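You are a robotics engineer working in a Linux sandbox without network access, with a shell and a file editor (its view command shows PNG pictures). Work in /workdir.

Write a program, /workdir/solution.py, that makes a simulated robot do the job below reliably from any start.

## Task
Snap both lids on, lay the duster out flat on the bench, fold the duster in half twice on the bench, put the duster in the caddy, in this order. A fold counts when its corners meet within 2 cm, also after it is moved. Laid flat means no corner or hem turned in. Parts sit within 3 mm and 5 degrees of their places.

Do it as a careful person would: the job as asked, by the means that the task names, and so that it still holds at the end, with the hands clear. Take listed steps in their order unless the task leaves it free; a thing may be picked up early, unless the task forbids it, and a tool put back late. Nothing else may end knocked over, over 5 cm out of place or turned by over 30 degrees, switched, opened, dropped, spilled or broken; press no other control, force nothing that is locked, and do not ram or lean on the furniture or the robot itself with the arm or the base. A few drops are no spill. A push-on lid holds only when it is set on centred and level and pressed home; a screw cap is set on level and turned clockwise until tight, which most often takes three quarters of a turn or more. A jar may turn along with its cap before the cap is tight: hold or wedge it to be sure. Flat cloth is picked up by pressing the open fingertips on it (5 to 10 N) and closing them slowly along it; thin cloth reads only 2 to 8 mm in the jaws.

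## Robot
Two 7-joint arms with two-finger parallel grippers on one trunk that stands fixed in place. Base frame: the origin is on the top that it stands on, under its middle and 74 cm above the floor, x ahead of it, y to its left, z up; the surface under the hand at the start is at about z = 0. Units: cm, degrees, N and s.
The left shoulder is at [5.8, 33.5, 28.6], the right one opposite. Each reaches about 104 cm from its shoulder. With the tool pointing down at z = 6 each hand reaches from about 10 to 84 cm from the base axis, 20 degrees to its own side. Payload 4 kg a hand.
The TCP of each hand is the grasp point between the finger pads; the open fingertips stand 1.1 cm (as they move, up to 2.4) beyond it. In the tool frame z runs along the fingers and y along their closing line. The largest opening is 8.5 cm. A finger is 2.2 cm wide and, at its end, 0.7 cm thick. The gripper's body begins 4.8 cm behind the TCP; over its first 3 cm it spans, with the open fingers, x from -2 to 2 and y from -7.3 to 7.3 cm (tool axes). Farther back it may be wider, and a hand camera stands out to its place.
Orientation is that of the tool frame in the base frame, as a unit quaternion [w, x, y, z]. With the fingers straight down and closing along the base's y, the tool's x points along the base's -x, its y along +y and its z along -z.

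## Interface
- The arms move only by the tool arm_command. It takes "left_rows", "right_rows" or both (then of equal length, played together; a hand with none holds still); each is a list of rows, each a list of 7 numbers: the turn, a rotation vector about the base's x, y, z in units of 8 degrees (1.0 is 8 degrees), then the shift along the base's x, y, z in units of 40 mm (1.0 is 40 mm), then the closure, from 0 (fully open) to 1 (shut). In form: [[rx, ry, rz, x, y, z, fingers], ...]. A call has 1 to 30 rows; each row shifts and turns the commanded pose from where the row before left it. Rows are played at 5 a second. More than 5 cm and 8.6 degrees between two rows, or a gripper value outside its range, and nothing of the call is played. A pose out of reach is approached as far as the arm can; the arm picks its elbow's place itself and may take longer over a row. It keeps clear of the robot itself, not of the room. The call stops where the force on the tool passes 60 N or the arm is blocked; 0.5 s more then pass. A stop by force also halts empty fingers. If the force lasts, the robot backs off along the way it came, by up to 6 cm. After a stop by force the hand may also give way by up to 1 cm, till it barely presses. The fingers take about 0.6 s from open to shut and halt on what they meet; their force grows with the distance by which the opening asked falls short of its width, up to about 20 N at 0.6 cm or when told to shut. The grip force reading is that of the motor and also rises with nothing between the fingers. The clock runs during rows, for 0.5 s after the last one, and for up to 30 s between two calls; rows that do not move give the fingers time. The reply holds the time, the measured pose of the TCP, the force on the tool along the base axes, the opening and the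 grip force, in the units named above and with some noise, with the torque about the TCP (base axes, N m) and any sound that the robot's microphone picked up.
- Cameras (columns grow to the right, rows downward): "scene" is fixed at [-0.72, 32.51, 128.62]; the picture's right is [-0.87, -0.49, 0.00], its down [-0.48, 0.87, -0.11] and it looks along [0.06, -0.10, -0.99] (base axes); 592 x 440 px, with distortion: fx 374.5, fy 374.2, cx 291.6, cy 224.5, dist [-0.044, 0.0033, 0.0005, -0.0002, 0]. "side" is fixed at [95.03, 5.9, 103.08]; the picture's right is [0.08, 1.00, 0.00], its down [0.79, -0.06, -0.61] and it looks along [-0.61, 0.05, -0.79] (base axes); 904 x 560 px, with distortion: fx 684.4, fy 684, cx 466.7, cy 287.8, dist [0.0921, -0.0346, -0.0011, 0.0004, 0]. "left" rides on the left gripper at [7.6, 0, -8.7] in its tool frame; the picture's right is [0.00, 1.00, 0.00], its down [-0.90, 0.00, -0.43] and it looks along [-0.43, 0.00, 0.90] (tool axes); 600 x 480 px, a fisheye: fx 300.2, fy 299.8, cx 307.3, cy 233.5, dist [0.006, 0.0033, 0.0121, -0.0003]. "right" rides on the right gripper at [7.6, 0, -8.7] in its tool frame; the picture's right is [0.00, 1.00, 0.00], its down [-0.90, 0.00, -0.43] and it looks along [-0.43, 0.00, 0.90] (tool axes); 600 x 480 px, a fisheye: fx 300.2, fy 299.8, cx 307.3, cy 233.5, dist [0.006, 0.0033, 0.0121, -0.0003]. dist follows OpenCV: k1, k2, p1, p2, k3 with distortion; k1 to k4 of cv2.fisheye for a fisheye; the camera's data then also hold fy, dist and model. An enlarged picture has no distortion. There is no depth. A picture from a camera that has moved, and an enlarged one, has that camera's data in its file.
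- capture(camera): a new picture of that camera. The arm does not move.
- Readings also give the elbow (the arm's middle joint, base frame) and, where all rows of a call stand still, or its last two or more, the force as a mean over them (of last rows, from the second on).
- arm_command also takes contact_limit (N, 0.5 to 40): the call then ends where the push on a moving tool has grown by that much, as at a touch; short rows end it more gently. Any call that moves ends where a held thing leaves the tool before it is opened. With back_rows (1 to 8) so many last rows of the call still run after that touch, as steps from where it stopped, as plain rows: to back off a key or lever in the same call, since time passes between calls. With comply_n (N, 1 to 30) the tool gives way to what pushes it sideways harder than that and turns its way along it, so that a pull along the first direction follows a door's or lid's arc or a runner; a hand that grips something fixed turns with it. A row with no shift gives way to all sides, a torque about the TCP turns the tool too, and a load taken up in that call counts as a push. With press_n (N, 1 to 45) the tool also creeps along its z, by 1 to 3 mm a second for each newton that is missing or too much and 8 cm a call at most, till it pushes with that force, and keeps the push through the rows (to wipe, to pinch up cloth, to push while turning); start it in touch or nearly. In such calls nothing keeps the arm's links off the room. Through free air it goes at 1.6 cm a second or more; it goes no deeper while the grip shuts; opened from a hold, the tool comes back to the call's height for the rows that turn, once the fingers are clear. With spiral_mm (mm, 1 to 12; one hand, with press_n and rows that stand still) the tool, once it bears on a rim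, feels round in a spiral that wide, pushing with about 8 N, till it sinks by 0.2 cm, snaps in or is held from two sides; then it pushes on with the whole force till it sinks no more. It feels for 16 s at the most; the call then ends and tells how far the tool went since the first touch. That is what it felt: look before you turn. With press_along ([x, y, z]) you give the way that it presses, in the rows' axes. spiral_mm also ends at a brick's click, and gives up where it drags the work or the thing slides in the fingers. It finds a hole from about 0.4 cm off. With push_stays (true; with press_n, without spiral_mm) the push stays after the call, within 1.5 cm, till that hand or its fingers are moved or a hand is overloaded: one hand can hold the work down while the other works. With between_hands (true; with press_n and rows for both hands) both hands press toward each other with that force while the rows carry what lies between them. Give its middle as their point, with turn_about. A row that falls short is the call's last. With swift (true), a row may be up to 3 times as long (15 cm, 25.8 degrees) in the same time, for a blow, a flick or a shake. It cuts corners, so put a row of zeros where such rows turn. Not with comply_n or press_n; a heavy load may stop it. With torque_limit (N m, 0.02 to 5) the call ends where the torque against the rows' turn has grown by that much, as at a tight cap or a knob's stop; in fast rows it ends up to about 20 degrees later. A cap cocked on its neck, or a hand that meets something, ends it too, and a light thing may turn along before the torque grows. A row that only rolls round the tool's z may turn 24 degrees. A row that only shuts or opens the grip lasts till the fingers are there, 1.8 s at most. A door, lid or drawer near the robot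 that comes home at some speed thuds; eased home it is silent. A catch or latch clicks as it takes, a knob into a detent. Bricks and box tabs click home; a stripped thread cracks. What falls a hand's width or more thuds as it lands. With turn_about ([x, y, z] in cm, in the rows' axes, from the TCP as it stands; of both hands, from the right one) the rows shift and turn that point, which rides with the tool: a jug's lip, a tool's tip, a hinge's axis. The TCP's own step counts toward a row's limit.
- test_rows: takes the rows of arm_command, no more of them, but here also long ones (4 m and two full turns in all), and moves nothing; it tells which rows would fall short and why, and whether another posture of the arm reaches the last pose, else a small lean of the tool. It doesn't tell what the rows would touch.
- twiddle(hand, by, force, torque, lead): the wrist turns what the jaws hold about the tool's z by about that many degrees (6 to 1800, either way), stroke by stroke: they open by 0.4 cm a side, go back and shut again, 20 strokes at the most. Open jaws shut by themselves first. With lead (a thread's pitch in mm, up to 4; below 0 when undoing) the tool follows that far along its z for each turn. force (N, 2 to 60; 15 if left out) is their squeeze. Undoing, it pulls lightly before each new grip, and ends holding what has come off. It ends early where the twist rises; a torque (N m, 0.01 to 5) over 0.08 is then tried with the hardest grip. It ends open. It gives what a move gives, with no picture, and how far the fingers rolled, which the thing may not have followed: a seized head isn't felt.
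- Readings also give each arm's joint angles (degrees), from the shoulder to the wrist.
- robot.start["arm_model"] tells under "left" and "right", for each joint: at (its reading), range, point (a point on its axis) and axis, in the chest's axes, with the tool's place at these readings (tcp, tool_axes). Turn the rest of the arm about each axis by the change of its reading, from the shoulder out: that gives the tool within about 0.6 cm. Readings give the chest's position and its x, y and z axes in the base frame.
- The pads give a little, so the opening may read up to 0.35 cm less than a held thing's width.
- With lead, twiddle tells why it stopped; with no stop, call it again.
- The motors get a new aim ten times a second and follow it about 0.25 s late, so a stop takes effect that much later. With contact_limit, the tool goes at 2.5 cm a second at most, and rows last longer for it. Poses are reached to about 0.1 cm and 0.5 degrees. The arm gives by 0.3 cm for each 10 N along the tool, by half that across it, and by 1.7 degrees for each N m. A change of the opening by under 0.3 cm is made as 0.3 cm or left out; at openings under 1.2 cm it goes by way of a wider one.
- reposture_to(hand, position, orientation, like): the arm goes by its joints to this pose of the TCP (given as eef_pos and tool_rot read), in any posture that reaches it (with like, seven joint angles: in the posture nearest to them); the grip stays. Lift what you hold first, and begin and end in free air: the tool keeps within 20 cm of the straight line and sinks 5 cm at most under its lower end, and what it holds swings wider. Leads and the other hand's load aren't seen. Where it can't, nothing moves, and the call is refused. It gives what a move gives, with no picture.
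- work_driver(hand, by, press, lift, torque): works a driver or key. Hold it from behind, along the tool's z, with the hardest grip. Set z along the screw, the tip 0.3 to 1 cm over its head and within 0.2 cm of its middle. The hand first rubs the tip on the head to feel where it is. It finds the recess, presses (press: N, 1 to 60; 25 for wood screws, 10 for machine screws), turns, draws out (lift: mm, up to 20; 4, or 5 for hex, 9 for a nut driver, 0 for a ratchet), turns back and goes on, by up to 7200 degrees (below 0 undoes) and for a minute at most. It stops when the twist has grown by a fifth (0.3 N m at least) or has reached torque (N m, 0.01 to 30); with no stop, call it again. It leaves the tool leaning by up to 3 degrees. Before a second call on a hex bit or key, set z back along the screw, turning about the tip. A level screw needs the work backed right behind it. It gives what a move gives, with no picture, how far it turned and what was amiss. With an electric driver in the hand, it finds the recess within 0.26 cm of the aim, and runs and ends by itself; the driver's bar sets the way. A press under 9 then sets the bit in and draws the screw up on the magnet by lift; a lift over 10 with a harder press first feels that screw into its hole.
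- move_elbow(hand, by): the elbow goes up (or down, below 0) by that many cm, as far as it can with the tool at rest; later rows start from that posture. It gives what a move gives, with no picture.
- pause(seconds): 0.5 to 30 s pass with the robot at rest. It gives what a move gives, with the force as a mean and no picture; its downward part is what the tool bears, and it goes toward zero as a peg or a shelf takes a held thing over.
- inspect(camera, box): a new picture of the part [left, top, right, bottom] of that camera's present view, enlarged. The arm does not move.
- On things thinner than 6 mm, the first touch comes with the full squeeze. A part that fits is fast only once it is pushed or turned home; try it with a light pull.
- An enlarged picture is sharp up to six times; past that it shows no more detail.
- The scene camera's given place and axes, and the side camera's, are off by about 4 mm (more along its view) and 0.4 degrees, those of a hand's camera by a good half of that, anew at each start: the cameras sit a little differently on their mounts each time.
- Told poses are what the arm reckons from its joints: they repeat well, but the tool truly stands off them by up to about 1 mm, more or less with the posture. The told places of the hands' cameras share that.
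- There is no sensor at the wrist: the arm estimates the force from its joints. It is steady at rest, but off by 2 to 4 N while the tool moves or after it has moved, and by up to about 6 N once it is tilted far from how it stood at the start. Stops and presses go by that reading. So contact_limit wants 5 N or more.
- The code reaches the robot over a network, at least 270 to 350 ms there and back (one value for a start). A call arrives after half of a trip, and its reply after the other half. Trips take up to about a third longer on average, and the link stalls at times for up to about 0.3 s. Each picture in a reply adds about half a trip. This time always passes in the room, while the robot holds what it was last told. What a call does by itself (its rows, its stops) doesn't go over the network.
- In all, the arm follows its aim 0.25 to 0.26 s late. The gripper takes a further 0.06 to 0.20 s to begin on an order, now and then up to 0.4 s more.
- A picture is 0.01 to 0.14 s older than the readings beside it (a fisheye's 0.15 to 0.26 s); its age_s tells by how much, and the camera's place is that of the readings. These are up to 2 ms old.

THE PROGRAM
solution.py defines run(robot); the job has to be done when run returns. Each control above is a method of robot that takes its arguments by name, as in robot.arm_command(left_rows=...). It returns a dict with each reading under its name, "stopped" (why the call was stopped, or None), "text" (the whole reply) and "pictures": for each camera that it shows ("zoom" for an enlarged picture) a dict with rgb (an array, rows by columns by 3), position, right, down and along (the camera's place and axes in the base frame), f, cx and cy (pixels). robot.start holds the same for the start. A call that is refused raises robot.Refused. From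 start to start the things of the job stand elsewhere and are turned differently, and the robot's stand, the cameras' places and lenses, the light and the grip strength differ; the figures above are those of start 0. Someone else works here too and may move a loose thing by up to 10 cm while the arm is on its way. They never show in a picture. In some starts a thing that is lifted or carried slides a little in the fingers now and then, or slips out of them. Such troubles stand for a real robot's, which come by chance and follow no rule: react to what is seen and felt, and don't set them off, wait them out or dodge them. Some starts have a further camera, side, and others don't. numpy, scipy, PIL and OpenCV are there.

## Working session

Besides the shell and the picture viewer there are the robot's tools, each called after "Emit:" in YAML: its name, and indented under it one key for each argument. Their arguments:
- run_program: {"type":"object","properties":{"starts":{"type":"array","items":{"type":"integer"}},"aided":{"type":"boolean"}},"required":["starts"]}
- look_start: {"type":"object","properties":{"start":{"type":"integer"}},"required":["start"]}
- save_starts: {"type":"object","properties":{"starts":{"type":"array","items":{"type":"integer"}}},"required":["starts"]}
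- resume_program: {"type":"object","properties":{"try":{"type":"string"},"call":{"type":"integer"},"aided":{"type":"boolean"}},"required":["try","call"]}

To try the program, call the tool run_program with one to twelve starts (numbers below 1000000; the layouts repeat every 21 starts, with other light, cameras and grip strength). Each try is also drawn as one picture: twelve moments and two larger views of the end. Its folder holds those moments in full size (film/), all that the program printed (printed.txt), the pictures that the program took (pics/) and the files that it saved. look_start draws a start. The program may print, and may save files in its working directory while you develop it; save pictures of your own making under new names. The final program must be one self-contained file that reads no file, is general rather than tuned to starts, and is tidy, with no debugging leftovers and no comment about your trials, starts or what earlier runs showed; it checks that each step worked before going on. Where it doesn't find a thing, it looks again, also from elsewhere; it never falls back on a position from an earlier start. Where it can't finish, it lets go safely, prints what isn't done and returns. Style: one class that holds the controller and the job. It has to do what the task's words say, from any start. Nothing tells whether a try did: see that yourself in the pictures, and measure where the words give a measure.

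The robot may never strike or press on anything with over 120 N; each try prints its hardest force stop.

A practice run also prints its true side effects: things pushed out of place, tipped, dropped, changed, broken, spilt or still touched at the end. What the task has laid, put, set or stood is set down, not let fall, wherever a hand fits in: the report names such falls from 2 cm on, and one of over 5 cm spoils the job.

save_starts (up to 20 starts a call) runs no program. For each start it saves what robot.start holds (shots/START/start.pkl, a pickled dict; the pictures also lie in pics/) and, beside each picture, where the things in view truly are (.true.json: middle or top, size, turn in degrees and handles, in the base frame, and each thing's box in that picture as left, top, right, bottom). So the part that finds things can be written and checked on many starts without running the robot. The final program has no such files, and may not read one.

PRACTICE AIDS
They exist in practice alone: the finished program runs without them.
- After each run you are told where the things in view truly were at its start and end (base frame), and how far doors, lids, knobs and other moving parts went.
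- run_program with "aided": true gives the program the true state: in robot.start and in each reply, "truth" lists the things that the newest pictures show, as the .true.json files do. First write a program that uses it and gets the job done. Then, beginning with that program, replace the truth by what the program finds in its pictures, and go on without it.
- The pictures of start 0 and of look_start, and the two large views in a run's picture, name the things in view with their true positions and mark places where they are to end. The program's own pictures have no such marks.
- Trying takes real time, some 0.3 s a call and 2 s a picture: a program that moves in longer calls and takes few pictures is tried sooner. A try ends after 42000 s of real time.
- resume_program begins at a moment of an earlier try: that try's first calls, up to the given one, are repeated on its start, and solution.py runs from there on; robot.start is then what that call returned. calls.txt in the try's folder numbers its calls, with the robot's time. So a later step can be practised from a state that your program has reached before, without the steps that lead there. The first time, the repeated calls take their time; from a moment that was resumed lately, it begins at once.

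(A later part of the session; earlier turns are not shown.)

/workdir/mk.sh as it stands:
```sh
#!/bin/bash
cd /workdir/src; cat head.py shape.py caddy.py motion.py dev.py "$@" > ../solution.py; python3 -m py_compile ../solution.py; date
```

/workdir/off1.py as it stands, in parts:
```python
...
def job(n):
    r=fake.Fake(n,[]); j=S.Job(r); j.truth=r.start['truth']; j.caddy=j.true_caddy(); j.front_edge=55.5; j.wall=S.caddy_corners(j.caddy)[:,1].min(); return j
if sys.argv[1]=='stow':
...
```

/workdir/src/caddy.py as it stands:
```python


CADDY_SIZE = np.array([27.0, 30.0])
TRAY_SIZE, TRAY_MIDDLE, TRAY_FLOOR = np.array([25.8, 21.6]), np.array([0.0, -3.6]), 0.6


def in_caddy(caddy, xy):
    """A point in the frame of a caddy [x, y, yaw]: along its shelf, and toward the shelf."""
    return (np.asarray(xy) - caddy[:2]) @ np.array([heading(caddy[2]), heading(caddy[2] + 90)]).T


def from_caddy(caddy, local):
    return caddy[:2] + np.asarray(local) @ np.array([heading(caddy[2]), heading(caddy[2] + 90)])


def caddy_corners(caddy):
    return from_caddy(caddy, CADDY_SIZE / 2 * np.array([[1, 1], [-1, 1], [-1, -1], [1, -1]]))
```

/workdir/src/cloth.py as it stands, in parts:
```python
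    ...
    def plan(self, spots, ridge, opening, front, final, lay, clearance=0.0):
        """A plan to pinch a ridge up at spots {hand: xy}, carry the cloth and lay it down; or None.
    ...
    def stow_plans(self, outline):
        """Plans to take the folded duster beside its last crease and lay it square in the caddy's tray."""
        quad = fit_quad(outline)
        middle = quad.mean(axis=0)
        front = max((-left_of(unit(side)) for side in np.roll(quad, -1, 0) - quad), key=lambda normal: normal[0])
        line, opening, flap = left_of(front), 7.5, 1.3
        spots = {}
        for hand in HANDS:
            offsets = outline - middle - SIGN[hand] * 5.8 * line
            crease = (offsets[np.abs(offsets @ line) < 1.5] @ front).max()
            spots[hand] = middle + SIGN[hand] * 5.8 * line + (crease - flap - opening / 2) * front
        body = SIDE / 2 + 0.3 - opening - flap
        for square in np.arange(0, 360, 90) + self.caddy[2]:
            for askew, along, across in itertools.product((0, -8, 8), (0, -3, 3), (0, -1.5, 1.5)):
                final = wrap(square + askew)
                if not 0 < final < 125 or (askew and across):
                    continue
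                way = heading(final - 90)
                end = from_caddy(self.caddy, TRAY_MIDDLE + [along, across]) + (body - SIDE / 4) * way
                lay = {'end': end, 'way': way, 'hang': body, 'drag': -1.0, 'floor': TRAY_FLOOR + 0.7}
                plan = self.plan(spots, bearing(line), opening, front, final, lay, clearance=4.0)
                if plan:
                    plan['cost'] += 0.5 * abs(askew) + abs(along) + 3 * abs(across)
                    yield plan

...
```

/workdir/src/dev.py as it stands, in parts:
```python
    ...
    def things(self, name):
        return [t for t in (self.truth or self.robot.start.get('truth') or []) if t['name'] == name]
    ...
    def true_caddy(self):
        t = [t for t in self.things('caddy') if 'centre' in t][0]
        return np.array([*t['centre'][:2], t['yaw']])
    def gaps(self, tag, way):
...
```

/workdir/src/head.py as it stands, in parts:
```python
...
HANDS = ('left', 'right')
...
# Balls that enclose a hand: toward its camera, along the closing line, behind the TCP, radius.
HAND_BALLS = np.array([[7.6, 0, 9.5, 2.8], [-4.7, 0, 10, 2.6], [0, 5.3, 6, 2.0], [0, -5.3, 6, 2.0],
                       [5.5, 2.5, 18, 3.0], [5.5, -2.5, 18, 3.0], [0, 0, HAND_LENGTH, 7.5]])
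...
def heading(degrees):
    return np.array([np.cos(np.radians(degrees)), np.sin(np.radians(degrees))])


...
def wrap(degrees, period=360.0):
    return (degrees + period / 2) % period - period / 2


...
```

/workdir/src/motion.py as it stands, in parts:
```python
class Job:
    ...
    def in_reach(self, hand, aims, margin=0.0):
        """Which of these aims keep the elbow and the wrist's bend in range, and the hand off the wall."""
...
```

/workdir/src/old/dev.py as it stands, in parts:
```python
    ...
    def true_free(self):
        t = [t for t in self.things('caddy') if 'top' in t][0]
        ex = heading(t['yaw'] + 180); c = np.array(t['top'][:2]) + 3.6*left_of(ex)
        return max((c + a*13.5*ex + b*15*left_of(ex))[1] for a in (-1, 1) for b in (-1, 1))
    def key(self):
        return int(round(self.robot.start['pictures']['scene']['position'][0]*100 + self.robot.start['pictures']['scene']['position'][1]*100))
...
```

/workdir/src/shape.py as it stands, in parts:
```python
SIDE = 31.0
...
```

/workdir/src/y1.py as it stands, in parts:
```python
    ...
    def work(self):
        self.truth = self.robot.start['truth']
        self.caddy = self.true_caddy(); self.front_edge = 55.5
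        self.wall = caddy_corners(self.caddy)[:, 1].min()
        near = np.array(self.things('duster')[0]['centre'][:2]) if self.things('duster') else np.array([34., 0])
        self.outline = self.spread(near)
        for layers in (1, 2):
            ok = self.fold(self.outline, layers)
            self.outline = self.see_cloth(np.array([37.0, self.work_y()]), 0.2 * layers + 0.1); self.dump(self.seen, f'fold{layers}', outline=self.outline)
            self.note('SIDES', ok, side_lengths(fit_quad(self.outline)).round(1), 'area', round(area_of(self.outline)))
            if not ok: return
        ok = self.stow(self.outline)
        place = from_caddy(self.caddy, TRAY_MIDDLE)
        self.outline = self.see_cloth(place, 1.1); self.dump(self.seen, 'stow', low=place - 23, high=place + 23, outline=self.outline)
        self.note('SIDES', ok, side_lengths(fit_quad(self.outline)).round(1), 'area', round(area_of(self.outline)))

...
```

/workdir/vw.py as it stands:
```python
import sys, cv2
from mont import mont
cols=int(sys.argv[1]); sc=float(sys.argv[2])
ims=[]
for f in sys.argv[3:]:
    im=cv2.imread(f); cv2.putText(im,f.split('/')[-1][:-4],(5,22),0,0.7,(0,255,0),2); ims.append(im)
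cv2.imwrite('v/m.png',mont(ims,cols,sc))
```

```bash
cd /workdir && python3 - <<'E'
s=open('src/dev.py').read()
s=s.replace('''        t = [t for t in self.things('caddy') if 'centre' in t][0]
        return np.array([*t['centre'][:2], t['yaw']])''','''        t = [t for t in self.things('caddy') if 'top' in t][0]
        return np.array([*(t['top'][:2] + 3.6 * heading(t['yaw'] + 270)), wrap(t['yaw'] + 180)])
    def true_wall(self):
        return self.things('bench')[0]['top'][1] - 81 + 0.7''')
open('src/dev.py','w').write(s)
s=open('src/cloth.py').read()
s=s.replace("itertools.product((0, -8, 8), (0, -3, 3), (0, -1.5, 1.5))","itertools.product((0, -7, 7, -14, 14), (0, -2.5, 2.5), (0, -1.5, 1.5))")
s=s.replace("if not 0 < final < 125 or (askew and across):","if not 0 < final < 125 or abs(askew) / 7 + abs(across) / 1.5 > 2:")
open('src/cloth.py','w').write(s)
s=open('src/y1.py').read()
s=s.replace("caddy_corners(self.caddy)[:, 1].min()","self.true_wall()")
open('src/y1.py','w').write(s)
s=open('off1.py').read()
s=s.replace("S.caddy_corners(j.caddy)[:,1].min()","j.true_wall()")
open('off1.py','w').write(s)
E
./mk.sh cloth.py y1.py; python3 off1.py stow | cut -c1-170; python3 off1.py 014_start3 014_start7 014_start10 2>&1 | tail -5; grep -c PLAN /tmp/fk/o/log.txt; python3 vw.py 7 0.4 /tmp/fk/o/v*.png
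```

```text
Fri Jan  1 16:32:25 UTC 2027
0 3 cost 21 final 42 cad 28.0 off [2. 1.] [(-8, 0), (-6, 0)] [(-8, 0), (-6, 0)] [(-8, 0), (-6, 0)] wy 13 0.3 s
1 30 cost 10 final 89 cad 89.0 off [0. 1.] [(-8, 0), (-6, 0)] [(-8, 0), (-6, 0)] [(-8, 0), (-6, 0)] wy 8 2.0 s
2 9 cost 40 final 87 cad 4.0 off [-3.  1.] [(-8, 0), (-6, 0)] [(-8, -3), (0, -15)] [(-8, 0), (-4, -6)] wy 16 0.5 s
3 12 cost 15 final 90 cad 7.0 off [0. 1.] [(-8, 0), (-6, 0)] [(-8, 0), (-6, -6)] [(-8, 0), (-6, 0)] wy 8 0.7 s
4 NONE
5 15 cost 32 final 88 cad 88.0 off [-2. -1.] [(-8, 0), (-6, 0)] [(-8, -3), (0, -15)] [(-8, 0), (-4, -6)] wy 15 0.8 s
6 21 cost 29 final 69 cad 62.0 off [ 2. -0.] [(-8, 0), (-6, 0)] [(-8, 0), (-4, -15)] [(-10, 0), (-4, -3)] wy 18 1.2 s
7 12 cost 17 final 90 cad 7.0 off [-1.  0.] [(-8, 0), (-6, 0)] [(-8, 0), (-6, -10)] [(-8, 0), (-6, 0)] wy 12 0.7 s
8 28 cost 16 final 48 cad 48.0 off [3. 1.] [(-8, 0), (-6, 0)] [(-8, -3), (-4, -3)] [(-8, 0), (-6, 0)] wy 12 1.8 s
9 3 cost 18 final 92 cad 16.0 off [-1.  0.] [(-8, 0), (-6, 0)] [(-8, 0), (-6, -3)] [(-8, 0), (-6, 0)] wy 14 0.3 s
10 21 cost 13 final 55 cad 55.0 off [-0.  1.] [(-8, 0), (-6, 0)] [(-8, 0), (-6, -6)] [(-8, 0), (-6, 0)] wy 19 1.4 s
11 31 cost 15 final 81 cad 81.0 off [-2.  0.] [(-8, 0), (-6, 0)] [(-8, 0), (-6, -10)] [(-8, 0), (-6, 0)] wy 11 1.8 s
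12 31 cost 13 final 69 cad 69.0 off [ 1. -0.] [(-8, 0), (-6, 0)] [(-8, 0), (-4, -6)] [(-8, 0), (-6, 0)] wy 14 1.9 s
13 33 cost 18 final 75 cad 75.0 off [-2.  0.] [(-8, 0), (-6, 0)] [(-8, 0), (-6, -10)] [(-8, 0), (-6, 0)] wy 8 1.8 s
14 4 cost 39 final 42 cad 28.0 off [-2. -1.] [(-8, 0), (-6, 0)] [(-8, 0), (-2, -15)] [(-10, 0), (-2, -6)] wy 8 0.3 s
15 33 cost 11 final 78 cad 78.0 off [0. 1.] [(-8, 0), (-6, 0)] [(-8, 0), (-6, -3)] [(-8, 0), (-6, 0)] wy 8 1.6 s
16 NONE
17 18 cost 13 final 94 cad 4.0 off [-1.  0.] [(-8, 0), (-6, 0)] [(-8, 0), (-6, -10)] [(-8, 0), (-6, 0)] wy 14 1.0 s
18 12 cost 67 final 84 cad 1.0 off [2. 2.] [(-8, 0), (-6, 0)] [(-8, -15), (12, -15)] [(-30, 0), (16, 0)] wy 8 0.6 s
19 33 cost 10 final 82 cad 82.0 off [0. 1.] [(-8, 0), (-6, 0)] [(-8, 0), (-6, 0)] [(-8, 0), (-6, 0)] wy 16 2.2 s
20 1 cost 20 final 98 cad 22.0 off [2. 0.] [(-8, 0), (-6, 0)] [(-8, 0), (-6, 0)] [(-8, 0), (-6, 0)] wy 17 0.1 s
0.3
30
```

View /workdir/v/m.png

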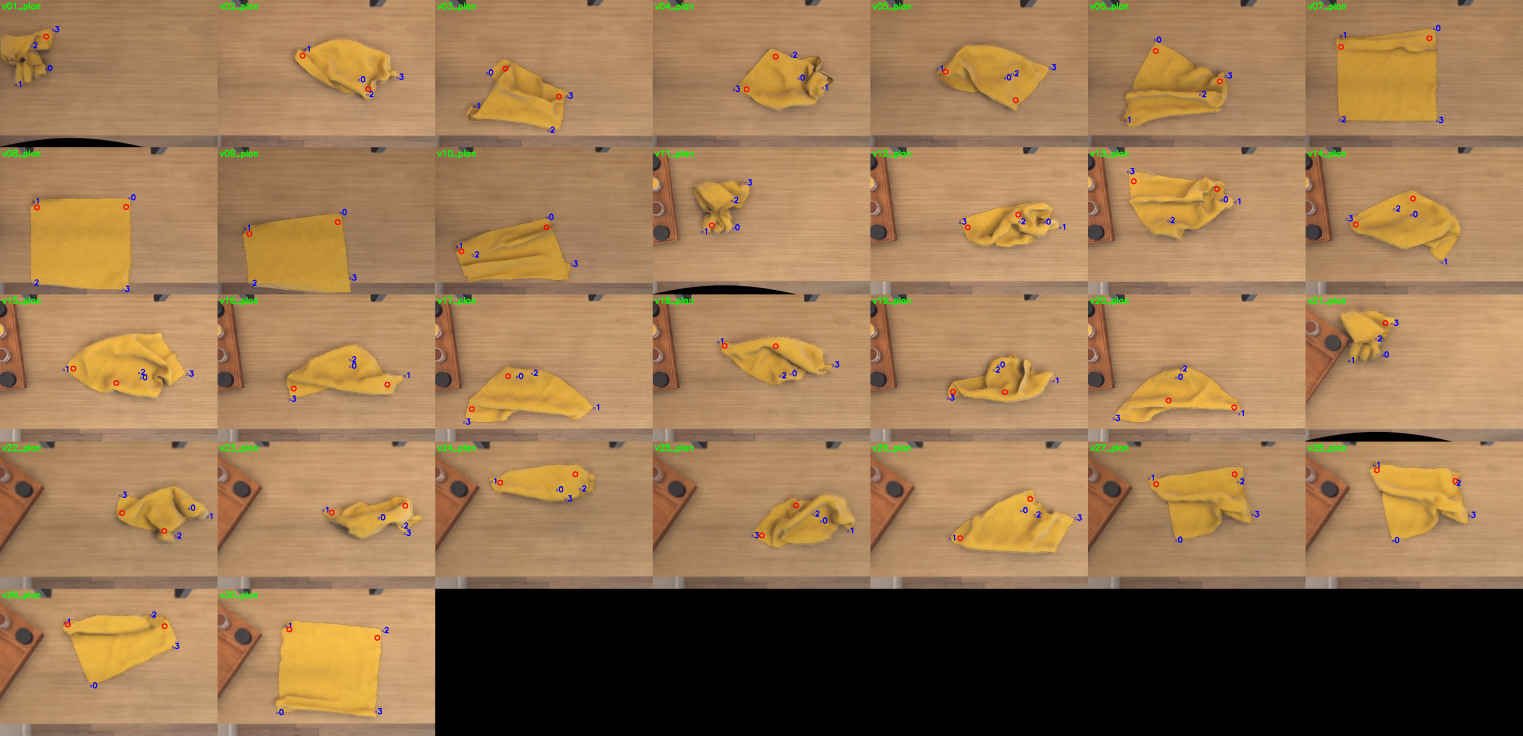

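```bash
cd /workdir && python3 - <<'E'
s=open('src/cloth.py').read()
s=s.replace("(0, -7, 7, -14, 14), (0, -2.5, 2.5), (0, -1.5, 1.5))","np.arange(-24, 25, 6), (0, -2.2, 2.2), (0, -1.2, 1.2))")
s=s.replace("if not 0 < final < 125 or abs(askew) / 7 + abs(across) / 1.5 > 2:","if not 0 < final < 125 or (across and abs(askew) > 12):")
s=s.replace('''                if plan:
                    plan['cost'] += 0.5''','''                if plan and all(self.in_reach(hand, plan['legs'][-1][hand][None] + [*(way * opening / 2), -1, 0, 0, 0, 0])[0] for hand in HANDS):
                    plan['cost'] += 0.5''')
s=s.replace("'drag': -1.0, 'floor': TRAY_FLOOR","'drag': -2.0, 'floor': TRAY_FLOOR")
open('src/cloth.py','w').write(s)
E
./mk.sh cloth.py y1.py; python3 off1.py stow | cut -c1-170 | grep -E '^(0|2|4|5|9|14|16|18|20) '; python3 fake.py 13 runs/014_start3/v0[1237]*.pkl runs/014_start13/v*flat.pkl runs/015_start13/v*f1.pkl runs/020_start13/v05_f2.pkl; grep -v '^  \.\|DUSTER\|GAPS' /tmp/fk/000/log.txt | cut -c1-130 | tail -32; grep -h SHAPE runs/014_start{13,16,6}/log.txt | awk '$2>850'
```

```text
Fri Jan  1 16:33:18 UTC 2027
0 11 cost 21 final 40 cad 28.0 off [2. 1.] [(-8, 0), (-6, 0)] [(-8, 0), (-6, 0)] [(-8, 0), (-6, 0)] wy 13 1.0 s
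2 17 cost 40 final 88 cad 4.0 off [-2.  0.] [(-8, 0), (-6, 0)] [(-8, 0), (-2, -15)] [(-10, 0), (-2, -6)] wy 16 0.9 s
4 3 cost 52 final 84 cad 18.0 off [ 2. -1.] [(-8, 0), (-6, 0)] [(-8, 0), (-6, -21)] [(-14, 0), (2, -6)] wy 11 0.3 s
5 26 cost 31 final 88 cad 88.0 off [-2.  0.] [(-8, 0), (-6, 0)] [(-8, 0), (-6, -15)] [(-12, 0), (-2, -3)] wy 15 1.4 s
9 15 cost 16 final 94 cad 16.0 off [-1.  0.] [(-8, 0), (-6, 0)] [(-8, 0), (-6, 0)] [(-8, 0), (-6, 0)] wy 14 1.0 s
14 17 cost 39 final 40 cad 28.0 off [-2. -1.] [(-8, 0), (-6, 0)] [(-8, 0), (-2, -15)] [(-14, -3), (2, -3)] wy 8 1.0 s
16 3 cost 22 final 98 cad 32.0 off [0. 1.] [(-8, 0), (-6, 0)] [(-8, 0), (-6, 0)] [(-8, 0), (-6, 0)] wy 25 0.3 s
18 NONE
20 6 cost 20 final 94 cad 22.0 off [-1.  0.] [(-8, 0), (-6, 0)] [(-8, 0), (-6, -3)] [(-8, 0), (-6, 0)] wy 17 0.4 s
SHAPE 0 area 178 faults 1.79 20.74 misses 0 t 11.1
PLAN cost 0 line -46 turn 0 swing 0 span 0.0 tilts [0]
PINCH {'left': (0, 0.5, 20)}
REPOSTURE left [-52.0, 36.2, -86.5, 98.1, 36.6, 81.3, 140.0] 
SHAPE 1 area 365 faults 7.83 17.0 misses 1 t 47.1
PLAN cost 0 line -156 turn 0 swing 0 span 0.0 tilts [0]
PINCH {'left': (0, 0.5, 20)}
REPOSTURE left [-52.0, 36.2, -86.5, 98.1, 36.6, 81.3, 140.0] 
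SHAPE 2 area 405 faults 2.56 22.29 misses 0 t 85.5
PLAN cost 4 line 91 turn -1 swing -1 span 15.0 tilts [-4, -2]
PINCH {'left': (4, 0.5, 20), 'right': (2, 0.5, 20)}
REPOSTURE left [-52.0, 36.2, -86.5, 98.1, 36.6, 81.3, 140.0] 
SHAPE 3 area 843 faults 0.96 5.72 misses 1 t 117.0
PLAN cost 11 line 3 turn 87 swing 87 span 21.4 tilts [0, 0]
PINCH {'left': (0, 0.5, 20), 'right': (0, 0.5, 20)}
SPAN 21.4 38.0 [0. 0. 0.] [0. 0. 0.]
REPOSTURE left [-52.0, 36.2, -86.5, 98.1, 36.6, 81.3, 140.0] 
SHAPE 4 area 976 faults 0.67 0.41 misses 0 t 156.4
PLAN cost 0 line 90 turn -58 swing -58 span 27.7 tilts [0, 0]
PINCH {'left': (0, 0.5, 20), 'right': (0, 0.5, 20)}
HALVES [ 15.7 -15.5 -15.3  16. ]
REPOSTURE left [-52.0, 36.2, -86.5, 98.1, 36.6, 81.3, 140.0] 
SIDES True [15.2 31.1 15.6 31.9] area 486
PLAN cost 11 line 123 turn -33 swing -33 span 11.5 tilts [-6, -6]
PINCH {'left': (6, 0.5, 20), 'right': (6, 0.5, 20)}
HALVES [-15.7 -15.7  16.   15.7]
REPOSTURE left [-52.0, 36.2, -86.5, 98.1, 36.6, 81.3, 140.0] 
SIDES True [16.4 15.5 15.  15.6] area 243
PLAN cost 18 line 91 turn -16 swing -14 span 11.3 tilts [-8, -6]
PINCH {'left': (7, 0.5, 20), 'right': (5, 0.5, 20)}
REPOSTURE left [-52.0, 36.2, -86.5, 98.1, 36.6, 81.3, 140.0] 
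SIDES True [16.3 15.3 14.8 15.4] area 237
SHAPE 975 faults 0.64 0.41 drags 0 edges [0.3, 0.4, 0.5]
SHAPE 980 faults 0.62 0.8 drags 0 edges [0.0, 0.2, 0.7]
SHAPE 1012 faults 0.93 1.14 drags 0 edges [0.5, 0.8, 1.1]
```

```bash
cd /workdir && python3 - <<'E'
s=open('src/cloth.py').read()
s=s.replace("(0, -2.2, 2.2), (0, -1.2, 1.2))","(0, -2.2, 2.2, -4, 4), (0, -1.2, 1.2, 2.4))")
s=s.replace('''                if not 0 < final < 125 or (across and abs(askew) > 12):''','''                room = TRAY_SIZE / 2 - (SIDE / 4 + 0.3) * np.abs(heading(askew)).sum()
                if not 0 < final < 125 or abs(along) > room[0] or abs(across) > room[1]:''')
open('src/cloth.py','w').write(s)
s=open('src/head.py').read()
s=s.replace("[7.6, 0, 9.5, 2.8]","[7.6, 0, 9.5, 2.3]")
open('src/head.py','w').write(s)
E
./mk.sh cloth.py y1.py; python3 off1.py stow | cut -c1-170 | grep -E '^(0|2|4|5|9|14|16|18|20) '
```

```text
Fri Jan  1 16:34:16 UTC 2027
0 11 cost 21 final 40 cad 28.0 off [2. 1.] [(-8, 0), (-6, 0)] [(-8, 0), (-6, 0)] [(-8, 0), (-6, 0)] wy 13 1.1 s
2 21 cost 38 final 88 cad 4.0 off [-4. -1.] [(-8, 0), (-6, 0)] [(-8, 0), (-2, -15)] [(-10, 0), (-2, -6)] wy 16 1.2 s
4 2 cost 53 final 84 cad 18.0 off [-0. -1.] [(-8, 0), (-6, 0)] [(-8, 0), (-6, -21)] [(-8, 0), (-6, -10)] wy 11 0.3 s
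5 42 cost 29 final 88 cad 88.0 off [-4. -1.] [(-8, 0), (-6, 0)] [(-8, 0), (-6, -15)] [(-12, 0), (-2, -3)] wy 15 2.3 s
9 18 cost 16 final 94 cad 16.0 off [-1.  0.] [(-8, 0), (-6, 0)] [(-8, 0), (-6, 0)] [(-8, 0), (-6, 0)] wy 14 1.2 s
14 18 cost 39 final 40 cad 28.0 off [-2. -1.] [(-8, 0), (-6, 0)] [(-8, 0), (-2, -15)] [(-14, -3), (2, -3)] wy 8 1.1 s
16 3 cost 22 final 98 cad 32.0 off [0. 1.] [(-8, 0), (-6, 0)] [(-8, 0), (-6, 0)] [(-8, 0), (-6, 0)] wy 25 0.3 s
18 5 cost 53 final 91 cad 1.0 off [3. 2.] [(-8, 0), (-6, 0)] [(-12, -10), (10, -15)] [(-20, -3), (8, -3)] wy 8 1.5 s
20 6 cost 20 final 94 cad 22.0 off [-1.  0.] [(-8, 0), (-6, 0)] [(-8, 0), (-6, -3)] [(-8, 0), (-6, 0)] wy 17 0.5 s
```

Emit:
run_program:
  starts: [0,2,3,4,7,9,10,12,14,16,18,19]
  aided: true

```text
start 0: the program ran to its end; ended at 236 s after 86 calls; force stops 0; side effects: none; picture: runs/029_start0/film.png
truly, at the start (base frame, cm): pot lid middle [20.3, -20.7, 3.0], turned 28.0 degrees; pot lid middle [39.1, -10.8, 3.0], turned 28.0 degrees; duster middle [29.8, 3.9, 2.4], its own corners [[34.2, 11.5, 0.1], [39.7, 2.2, 0.1], [26.8, 6.6, 5.6], [25.2, 14.1, 0.1]], 20% lying open; bench top [16.5, 35.0, 0.0], turned -90.0 degrees; caddy top [36.5, -28.7, 0.6], turned -152.0 degrees; yellow plug middle [35.8, 75.5, 2.1], turned 90.0 degrees; yellow lead middle [45.3, 79.3, 1.7]; caddy middle [34.8, -25.5, 2.3], turned 28.0 degrees; yellow plug middle [35.8, 83.0, 2.1], turned 90.0 degrees; red plug middle [35.8, 87.5, 2.1], turned 90.0 degrees; red lead middle [45.3, 91.2, 1.7]; red plug middle [35.8, 95.0, 2.1], turned 90.0 degrees
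truly, at the end (base frame, cm): pot lid middle [20.3, -20.7, 3.0], turned 28.0 degrees; pot lid middle [39.1, -10.8, 3.0], turned 28.0 degrees; duster middle [40.6, 12.1, 0.1], its own corners [[56.4, 28.0, 0.1], [24.8, 27.1, 0.1], [25.4, -3.8, 0.2], [56.6, -3.5, 0.1]], 100% lying open; bench top [16.5, 35.0, 0.0], turned -90.0 degrees; caddy top [36.5, -28.7, 0.6], turned -152.0 degrees; caddy middle [34.8, -25.5, 2.3], turned 28.0 degrees

start 2: the program ran to its end; ended at 599 s after 223 calls; force stops 0; side effects: none; picture: runs/029_start2/film.png
truly, at the start (base frame, cm): pot lid middle [38.7, -5.7, 3.0], turned -86.0 degrees; pot lid middle [40.3, -26.9, 3.0], turned -86.0 degrees; duster middle [32.7, 6.8, 2.1], its own corners [[39.1, 8.1, 0.1], [41.6, 0.7, 0.1], [32.8, 8.2, 6.3], [33.0, 16.3, 0.1]], 23% lying open; bench top [16.5, 35.0, 0.0], turned -90.0 degrees; caddy top [24.9, -17.4, 0.6], turned 94.0 degrees; caddy middle [28.5, -17.1, 2.3], turned -86.0 degrees; yellow plug middle [35.8, 75.5, 2.1], turned 90.0 degrees; yellow lead middle [45.3, 79.3, 1.7]; yellow plug middle [35.8, 83.0, 2.1], turned 90.0 degrees; red plug middle [35.8, 87.5, 2.1], turned 90.0 degrees
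truly, at the end (base frame, cm): pot lid middle [38.7, -5.7, 3.0], turned -86.0 degrees; pot lid middle [40.3, -26.9, 3.0], turned -86.0 degrees; duster middle [38.0, 19.3, 0.5], its own corners [[48.2, 5.9, 1.0], [23.1, 5.5, 0.1], [32.1, 31.1, 0.1], [43.3, 30.6, 0.1]], 67% lying open; bench top [16.5, 35.0, 0.0], turned -90.0 degrees; caddy top [24.9, -17.4, 0.6], turned 94.0 degrees; caddy middle [28.5, -17.1, 2.3], turned -86.0 degrees
the duster is not spread out flat

start 3: the program ran to its end; ended at 675 s after 246 calls; force stops 0; side effects: none; picture: runs/029_start3/film.png
truly, at the start (base frame, cm): pot lid middle [19.8, -43.4, 3.0], turned 97.0 degrees; pot lid middle [17.2, -22.3, 3.0], turned 97.0 degrees; duster middle [31.4, -6.4, 2.2], its own corners [[35.5, 0.4, 0.1], [40.6, -8.9, 0.1], [28.4, -4.2, 5.1], [23.4, 2.6, 0.1]], 20% lying open; bench top [16.5, 25.0, 0.0], turned -90.0 degrees; caddy top [33.0, -31.1, 0.6], turned -83.0 degrees; caddy middle [29.4, -31.5, 2.3], turned 97.0 degrees; yellow plug middle [35.8, 65.5, 2.1], turned 90.0 degrees
truly, at the end (base frame, cm): pot lid middle [19.8, -43.4, 3.0], turned 97.0 degrees; pot lid middle [17.2, -22.3, 3.0], turned 97.0 degrees; duster middle [38.5, 7.6, 0.2], its own corners [[45.8, 23.3, 0.3], [26.9, 23.1, 0.1], [26.7, -7.8, 0.1], [46.5, -8.0, 0.3]], 78% lying open; bench top [16.5, 25.0, 0.0], turned -90.0 degrees; caddy top [33.0, -31.1, 0.6], turned -83.0 degrees; caddy middle [29.4, -31.5, 2.3], turned 97.0 degrees
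the duster is not spread out flat

start 4: the program ran to its end; ended at 334 s after 132 calls; force stops 0; side effects: none; picture: runs/029_start4/film.png
truly, at the start (base frame, cm): pot lid middle [38.3, -11.5, 3.0], turned -72.0 degrees; pot lid middle [44.8, -31.7, 3.0], turned -72.0 degrees; duster middle [32.8, 6.6, 1.9], its own corners [[38.2, 8.0, 0.7], [41.5, 0.3, 0.4], [32.2, 10.9, 4.3], [24.5, 13.1, 0.4]], 21% lying open; bench top [16.5, 35.0, 0.0], turned -90.0 degrees; caddy top [27.7, -26.1, 0.6], turned 108.0 degrees; yellow plug middle [35.8, 75.5, 2.1], turned 90.0 degrees; yellow lead middle [45.3, 79.3, 1.7]; caddy middle [31.1, -25.0, 2.3], turned -72.0 degrees; yellow plug middle [35.8, 83.0, 2.1], turned 90.0 degrees; red plug middle [35.8, 87.5, 2.1], turned 90.0 degrees; red lead middle [45.3, 91.2, 1.7]
truly, at the end (base frame, cm): pot lid middle [38.3, -11.5, 3.0], turned -72.0 degrees; pot lid middle [44.8, -31.7, 3.0], turned -72.0 degrees; duster middle [37.8, 11.0, 0.7], its own corners [[29.2, 17.8, 1.1], [32.1, 15.4, 0.1], [31.7, 18.0, 0.8], [31.3, 18.2, 0.9]], 26% lying open; bench top [16.5, 35.0, 0.0], turned -90.0 degrees; caddy top [27.7, -26.1, 0.6], turned 108.0 degrees; caddy middle [31.1, -25.0, 2.3], turned -72.0 degrees

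start 7: the program ran to its end; ended at 525 s after 181 calls; force stops 0; side effects: none; picture: runs/029_start7/film.png
truly, at the start (base frame, cm): pot lid middle [20.1, -13.1, 3.0], turned 7.0 degrees; pot lid middle [41.1, -10.3, 3.0], turned 7.0 degrees; duster middle [32.0, 6.6, 1.9], its own corners [[39.3, 11.2, 0.1], [40.6, 1.4, 0.2], [30.8, 10.8, 4.0], [25.3, 15.1, 0.5]], 20% lying open; bench top [16.5, 35.0, 0.0], turned -90.0 degrees; caddy top [32.5, -26.2, 0.6], turned -173.0 degrees; yellow plug middle [35.8, 75.5, 2.1], turned 90.0 degrees; yellow lead middle [45.3, 79.3, 1.7]; yellow plug middle [35.8, 83.0, 2.1], turned 90.0 degrees; red plug middle [35.8, 87.5, 2.1], turned 90.0 degrees; red lead middle [45.3, 91.2, 1.7]; caddy middle [32.0, -22.6, 2.3], turned 7.0 degrees; red plug middle [35.8, 95.0, 2.1], turned 90.0 degrees; listening rig middle [35.6, 94.5, 7.7], turned 90.0 degrees
truly, at the end (base frame, cm): pot lid middle [20.1, -13.1, 3.0], turned 7.0 degrees; pot lid middle [41.1, -10.3, 3.0], turned 7.0 degrees; duster middle [37.0, 21.4, 1.0], its own corners [[40.8, 22.2, 1.1], [38.9, 41.5, 0.3], [36.8, 20.8, 0.1], [34.0, 1.2, 0.7]], 54% lying open; bench top [16.5, 35.0, 0.0], turned -90.0 degrees; caddy top [32.5, -26.2, 0.6], turned -173.0 degrees; caddy middle [32.0, -22.6, 2.3], turned 7.0 degrees; yellow plug middle [35.8, 75.5, 2.1], turned 90.0 degrees; yellow lead middle [45.3, 79.3, 1.7]; yellow plug middle [35.8, 83.0, 2.1], turned 90.0 degrees
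the duster is not spread out flat

start 9: the program ran to its end; ended at 555 s after 216 calls; force stops 0; side effects: none; picture: runs/029_start9/film.png
truly, at the start (base frame, cm): pot lid middle [22.3, -14.6, 3.0], turned 16.0 degrees; pot lid middle [42.7, -8.7, 3.0], turned 16.0 degrees; duster middle [28.5, 5.2, 1.9], its own corners [[34.4, 6.4, 0.1], [36.9, -1.2, 0.5], [24.2, 9.9, 1.2], [26.1, 16.3, 0.2]], 21% lying open; bench top [16.5, 35.0, 0.0], turned -90.0 degrees; caddy top [36.6, -25.7, 0.6], turned -164.0 degrees; yellow plug middle [35.8, 75.5, 2.1], turned 90.0 degrees; yellow lead middle [45.3, 79.3, 1.7]; yellow plug middle [35.8, 83.0, 2.1], turned 90.0 degrees; red plug middle [35.8, 87.5, 2.1], turned 90.0 degrees; red lead middle [45.3, 91.2, 1.7]; caddy middle [35.6, -22.2, 2.3], turned 16.0 degrees; red plug middle [35.8, 95.0, 2.1], turned 90.0 degrees; listening rig middle [35.5, 94.5, 7.7], turned 90.0 degrees
truly, at the end (base frame, cm): pot lid middle [22.3, -14.6, 3.0], turned 16.0 degrees; pot lid middle [42.7, -8.7, 3.0], turned 16.0 degrees; duster middle [42.7, 15.2, 0.3], its own corners [[25.3, 26.0, 0.1], [36.0, -1.7, 0.1], [49.0, 1.6, 0.3], [45.1, 31.4, 0.3]], 72% lying open; bench top [16.5, 35.0, 0.0], turned -90.0 degrees; caddy top [36.6, -25.7, 0.6], turned -164.0 degrees; caddy middle [35.6, -22.2, 2.3], turned 16.0 degrees
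the duster is not spread out flat

start 10: the program ran to its end; ended at 529 s after 196 calls; force stops 0; side effects: none; picture: runs/029_start10/film.png
truly, at the start (base frame, cm): pot lid middle [18.0, -21.8, 3.0], turned 55.0 degrees; pot lid middle [30.1, -4.4, 3.0], turned 55.0 degrees; duster middle [26.5, 4.6, 2.0], its own corners [[33.1, 10.0, 0.1], [34.8, -0.4, 0.1], [28.0, 7.9, 4.7], [23.2, 13.1, 0.1]], 19% lying open; bench top [16.5, 35.0, 0.0], turned -90.0 degrees; caddy top [36.0, -21.5, 0.6], turned -125.0 degrees; caddy middle [33.1, -19.4, 2.3], turned 55.0 degrees; yellow plug middle [35.8, 75.5, 2.1], turned 90.0 degrees; yellow lead middle [45.3, 79.3, 1.7]; yellow plug middle [35.8, 83.0, 2.1], turned 90.0 degrees
truly, at the end (base frame, cm): pot lid middle [18.0, -21.8, 3.0], turned 55.0 degrees; pot lid middle [30.1, -4.4, 3.0], turned 55.0 degrees; duster middle [42.6, 14.7, 0.6], its own corners [[48.9, 27.9, 1.0], [53.1, 6.7, 0.7], [24.5, 2.8, 1.5], [50.3, 7.0, 2.4]], 46% lying open; bench top [16.5, 35.0, 0.0], turned -90.0 degrees; caddy top [36.0, -21.5, 0.6], turned -125.0 degrees; caddy middle [33.1, -19.4, 2.3], turned 55.0 degrees
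the duster is not spread out flat

start 12: the program ran to its end; ended at 547 s after 203 calls; force stops 0; side effects: none; picture: runs/029_start12/film.png
truly, at the start (base frame, cm): pot lid middle [39.5, -37.0, 3.0], turned 159.0 degrees; pot lid middle [19.7, -29.4, 3.0], turned 159.0 degrees; duster middle [26.7, 4.8, 2.4], its own corners [[30.7, 8.7, 0.1], [35.9, 2.5, 0.1], [22.3, 7.9, 5.1], [17.0, 8.1, 0.4]], 19% lying open; bench top [16.5, 35.0, 0.0], turned -90.0 degrees; caddy top [34.8, -19.5, 0.6], turned -21.0 degrees; yellow plug middle [35.8, 75.5, 2.1], turned 90.0 degrees; yellow lead middle [45.3, 79.3, 1.7]; yellow plug middle [35.8, 83.0, 2.1], turned 90.0 degrees
truly, at the end (base frame, cm): pot lid middle [39.5, -37.0, 3.0], turned 159.0 degrees; pot lid middle [19.7, -29.4, 3.0], turned 159.0 degrees; duster middle [35.2, -19.7, 1.5], its own corners [[34.3, -9.9, 1.4], [31.4, -10.7, 0.7], [29.5, -10.6, 1.0], [31.0, -10.6, 1.4]], 24% lying open; bench top [16.5, 35.0, 0.0], turned -90.0 degrees; caddy top [34.8, -19.5, 0.6], turned -21.0 degrees; caddy middle [33.5, -22.9, 2.3], turned 159.0 degrees

start 14: the program ran to its end; ended at 637 s after 234 calls; force stops 0; side effects: none; picture: runs/029_start14/film.png
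truly, at the start (base frame, cm): pot lid middle [47.8, -39.7, 3.0], turned -152.0 degrees; pot lid middle [29.0, -49.6, 3.0], turned -152.0 degrees; duster middle [23.5, -3.5, 2.4], its own corners [[29.7, -3.1, 0.1], [31.5, -10.8, 0.9], [20.5, 0.4, 5.5], [27.0, 5.7, 0.1]], 19% lying open; bench top [16.5, 25.0, 0.0], turned -90.0 degrees; caddy top [31.6, -31.7, 0.6], turned 28.0 degrees; caddy middle [33.3, -34.9, 2.3], turned -152.0 degrees
truly, at the end (base frame, cm): pot lid middle [47.8, -39.7, 3.0], turned -152.0 degrees; pot lid middle [29.0, -49.6, 3.0], turned -152.0 degrees; duster middle [38.8, 8.1, 0.3], its own corners [[45.4, -8.5, 0.2], [26.3, -6.6, 0.1], [28.1, 24.6, 0.1], [43.9, 22.6, 0.3]], 77% lying open; bench top [16.5, 25.0, 0.0], turned -90.0 degrees; caddy top [31.6, -31.7, 0.6], turned 28.0 degrees; caddy middle [33.3, -34.9, 2.3], turned -152.0 degrees
the duster is not spread out flat

start 16: the program ran to its end; ended at 541 s after 196 calls; force stops 0; side effects: none; picture: runs/029_start16/film.png
truly, at the start (base frame, cm): pot lid middle [28.1, -27.6, 3.0], turned 122.0 degrees; pot lid middle [16.7, -9.7, 3.0], turned 122.0 degrees; duster middle [32.0, 10.1, 2.1], its own corners [[38.5, 11.9, 0.1], [41.6, 5.8, 0.4], [22.8, 13.4, 0.1], [28.1, 20.5, 0.1]], 21% lying open; bench top [16.5, 35.0, 0.0], turned -90.0 degrees; caddy top [34.7, -10.8, 0.7], turned -58.0 degrees; caddy middle [31.7, -12.7, 2.4], turned 122.0 degrees
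truly, at the end (base frame, cm): pot lid middle [28.1, -27.6, 3.0], turned 122.0 degrees; pot lid middle [16.7, -9.7, 3.0], turned 122.0 degrees; duster middle [35.8, 24.1, 0.2], its own corners [[20.3, 8.3, 0.1], [50.6, 10.2, 2.6], [51.4, 39.6, 0.1], [23.0, 36.2, 0.2]], 96% lying open; bench top [16.5, 35.0, 0.0], turned -90.0 degrees; caddy top [34.7, -10.8, 0.6], turned -58.0 degrees; caddy middle [31.7, -12.7, 2.3], turned 122.0 degrees; yellow plug middle [35.8, 75.5, 2.1], turned 90.0 degrees
the duster is not spread out flat

start 18: the program ran to its end; ended at 33 s after 63 calls; force stops 0; side effects: none; picture: runs/029_start18/film.png
truly, at the start (base frame, cm): pot lid middle [17.8, -24.4, 3.0], turned 1.0 degrees; pot lid middle [39.0, -24.0, 3.0], turned 1.0 degrees; duster middle [33.7, 0.2, 2.0], its own corners [[38.1, 6.0, 0.1], [44.3, -0.3, 0.2], [26.0, 0.9, 0.2], [25.2, 6.3, 0.1]], 21% lying open; bench top [16.5, 30.0, 0.0], turned -90.0 degrees; caddy top [28.7, -38.8, 0.6], turned -179.0 degrees; yellow plug middle [35.8, 70.5, 2.1], turned 90.0 degrees; yellow lead middle [45.3, 74.3, 1.7]; caddy middle [28.6, -35.2, 2.3], turned 1.0 degrees
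truly, at the end (base frame, cm): pot lid middle [17.8, -24.4, 3.0], turned 1.0 degrees; pot lid middle [39.0, -24.0, 3.0], turned 1.0 degrees; duster middle [33.7, 0.2, 2.0], its own corners [[38.1, 6.0, 0.1], [44.3, -0.3, 0.2], [26.0, 0.9, 0.2], [25.2, 6.3, 0.1]], 21% lying open; bench top [16.5, 30.0, 0.0], turned -90.0 degrees; caddy top [28.7, -38.8, 0.6], turned -179.0 degrees; caddy middle [28.6, -35.2, 2.3], turned 1.0 degrees
the duster lies out of reach

start 19: the program ran to its end; ended at 329 s after 139 calls; force stops 0; side effects: duster on the floor; picture: runs/029_start19/film.png
truly, at the start (base frame, cm): pot lid middle [26.9, -27.2, 3.0], turned 82.0 degrees; pot lid middle [29.7, -6.2, 3.0], turned 82.0 degrees; duster middle [35.9, 5.6, 1.9], its own corners [[41.9, 9.0, 0.1], [46.3, 2.3, 0.1], [29.1, 7.1, 0.1], [32.7, 15.5, 0.1]], 25% lying open; bench top [16.5, 35.0, 0.0], turned -90.0 degrees; caddy top [42.8, -18.7, 0.6], turned -98.0 degrees; yellow plug middle [35.8, 75.5, 2.1], turned 90.0 degrees; caddy middle [39.2, -18.2, 2.3], turned 82.0 degrees; yellow lead middle [45.3, 79.3, 1.7]; yellow plug middle [35.8, 83.0, 2.1], turned 90.0 degrees
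truly, at the end (base frame, cm): pot lid middle [26.9, -27.2, 3.0], turned 82.0 degrees; pot lid middle [29.7, -6.2, 3.0], turned 82.0 degrees; duster middle [53.5, 19.7, -72.7], its own corners [[48.0, 25.1, -73.9], [59.9, 20.2, -70.4], [44.9, 4.5, -73.5], [49.3, 14.9, -73.1]], 28% lying open; bench top [16.5, 35.0, 0.0], turned -90.0 degrees; caddy top [42.8, -18.7, 0.6], turned -98.0 degrees; caddy middle [39.2, -18.2, 2.3], turned 82.0 degrees
the duster was not found
```

```bash
cd /workdir && ls && wc -l src/*.py && cat mk.sh && ls -d runs/029* 2>/dev/null; ls -d */029* 2>/dev/null | head -20
```

```text
__pycache__
an1.py
base.py
e1.py
e2.py
e3.py
fake.py
ld.py
lg.sh
mk.sh
mont.py
off1.py
pics
runs
shots
solution.py
src
start0
summ.py
t.py
t2.py
v
vw.py
   17 src/caddy.py
  385 src/cloth.py
   76 src/dev.py
  134 src/head.py
  180 src/motion.py
  167 src/shape.py
   23 src/y1.py
  982 total
#!/bin/bash
cd /workdir/src; cat head.py shape.py caddy.py motion.py dev.py "$@" > ../solution.py; python3 -m py_compile ../solution.py; date
runs/029_start0
runs/029_start10
runs/029_start12
runs/029_start14
runs/029_start16
runs/029_start18
runs/029_start19
runs/029_start2
runs/029_start3
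runs/029_start4
runs/029_start7
runs/029_start9
runs/029_start0
runs/029_start10
runs/029_start12
runs/029_start14
runs/029_start16
runs/029_start18
runs/029_start19
runs/029_start2
runs/029_start3
runs/029_start4
runs/029_start7
runs/029_start9
```

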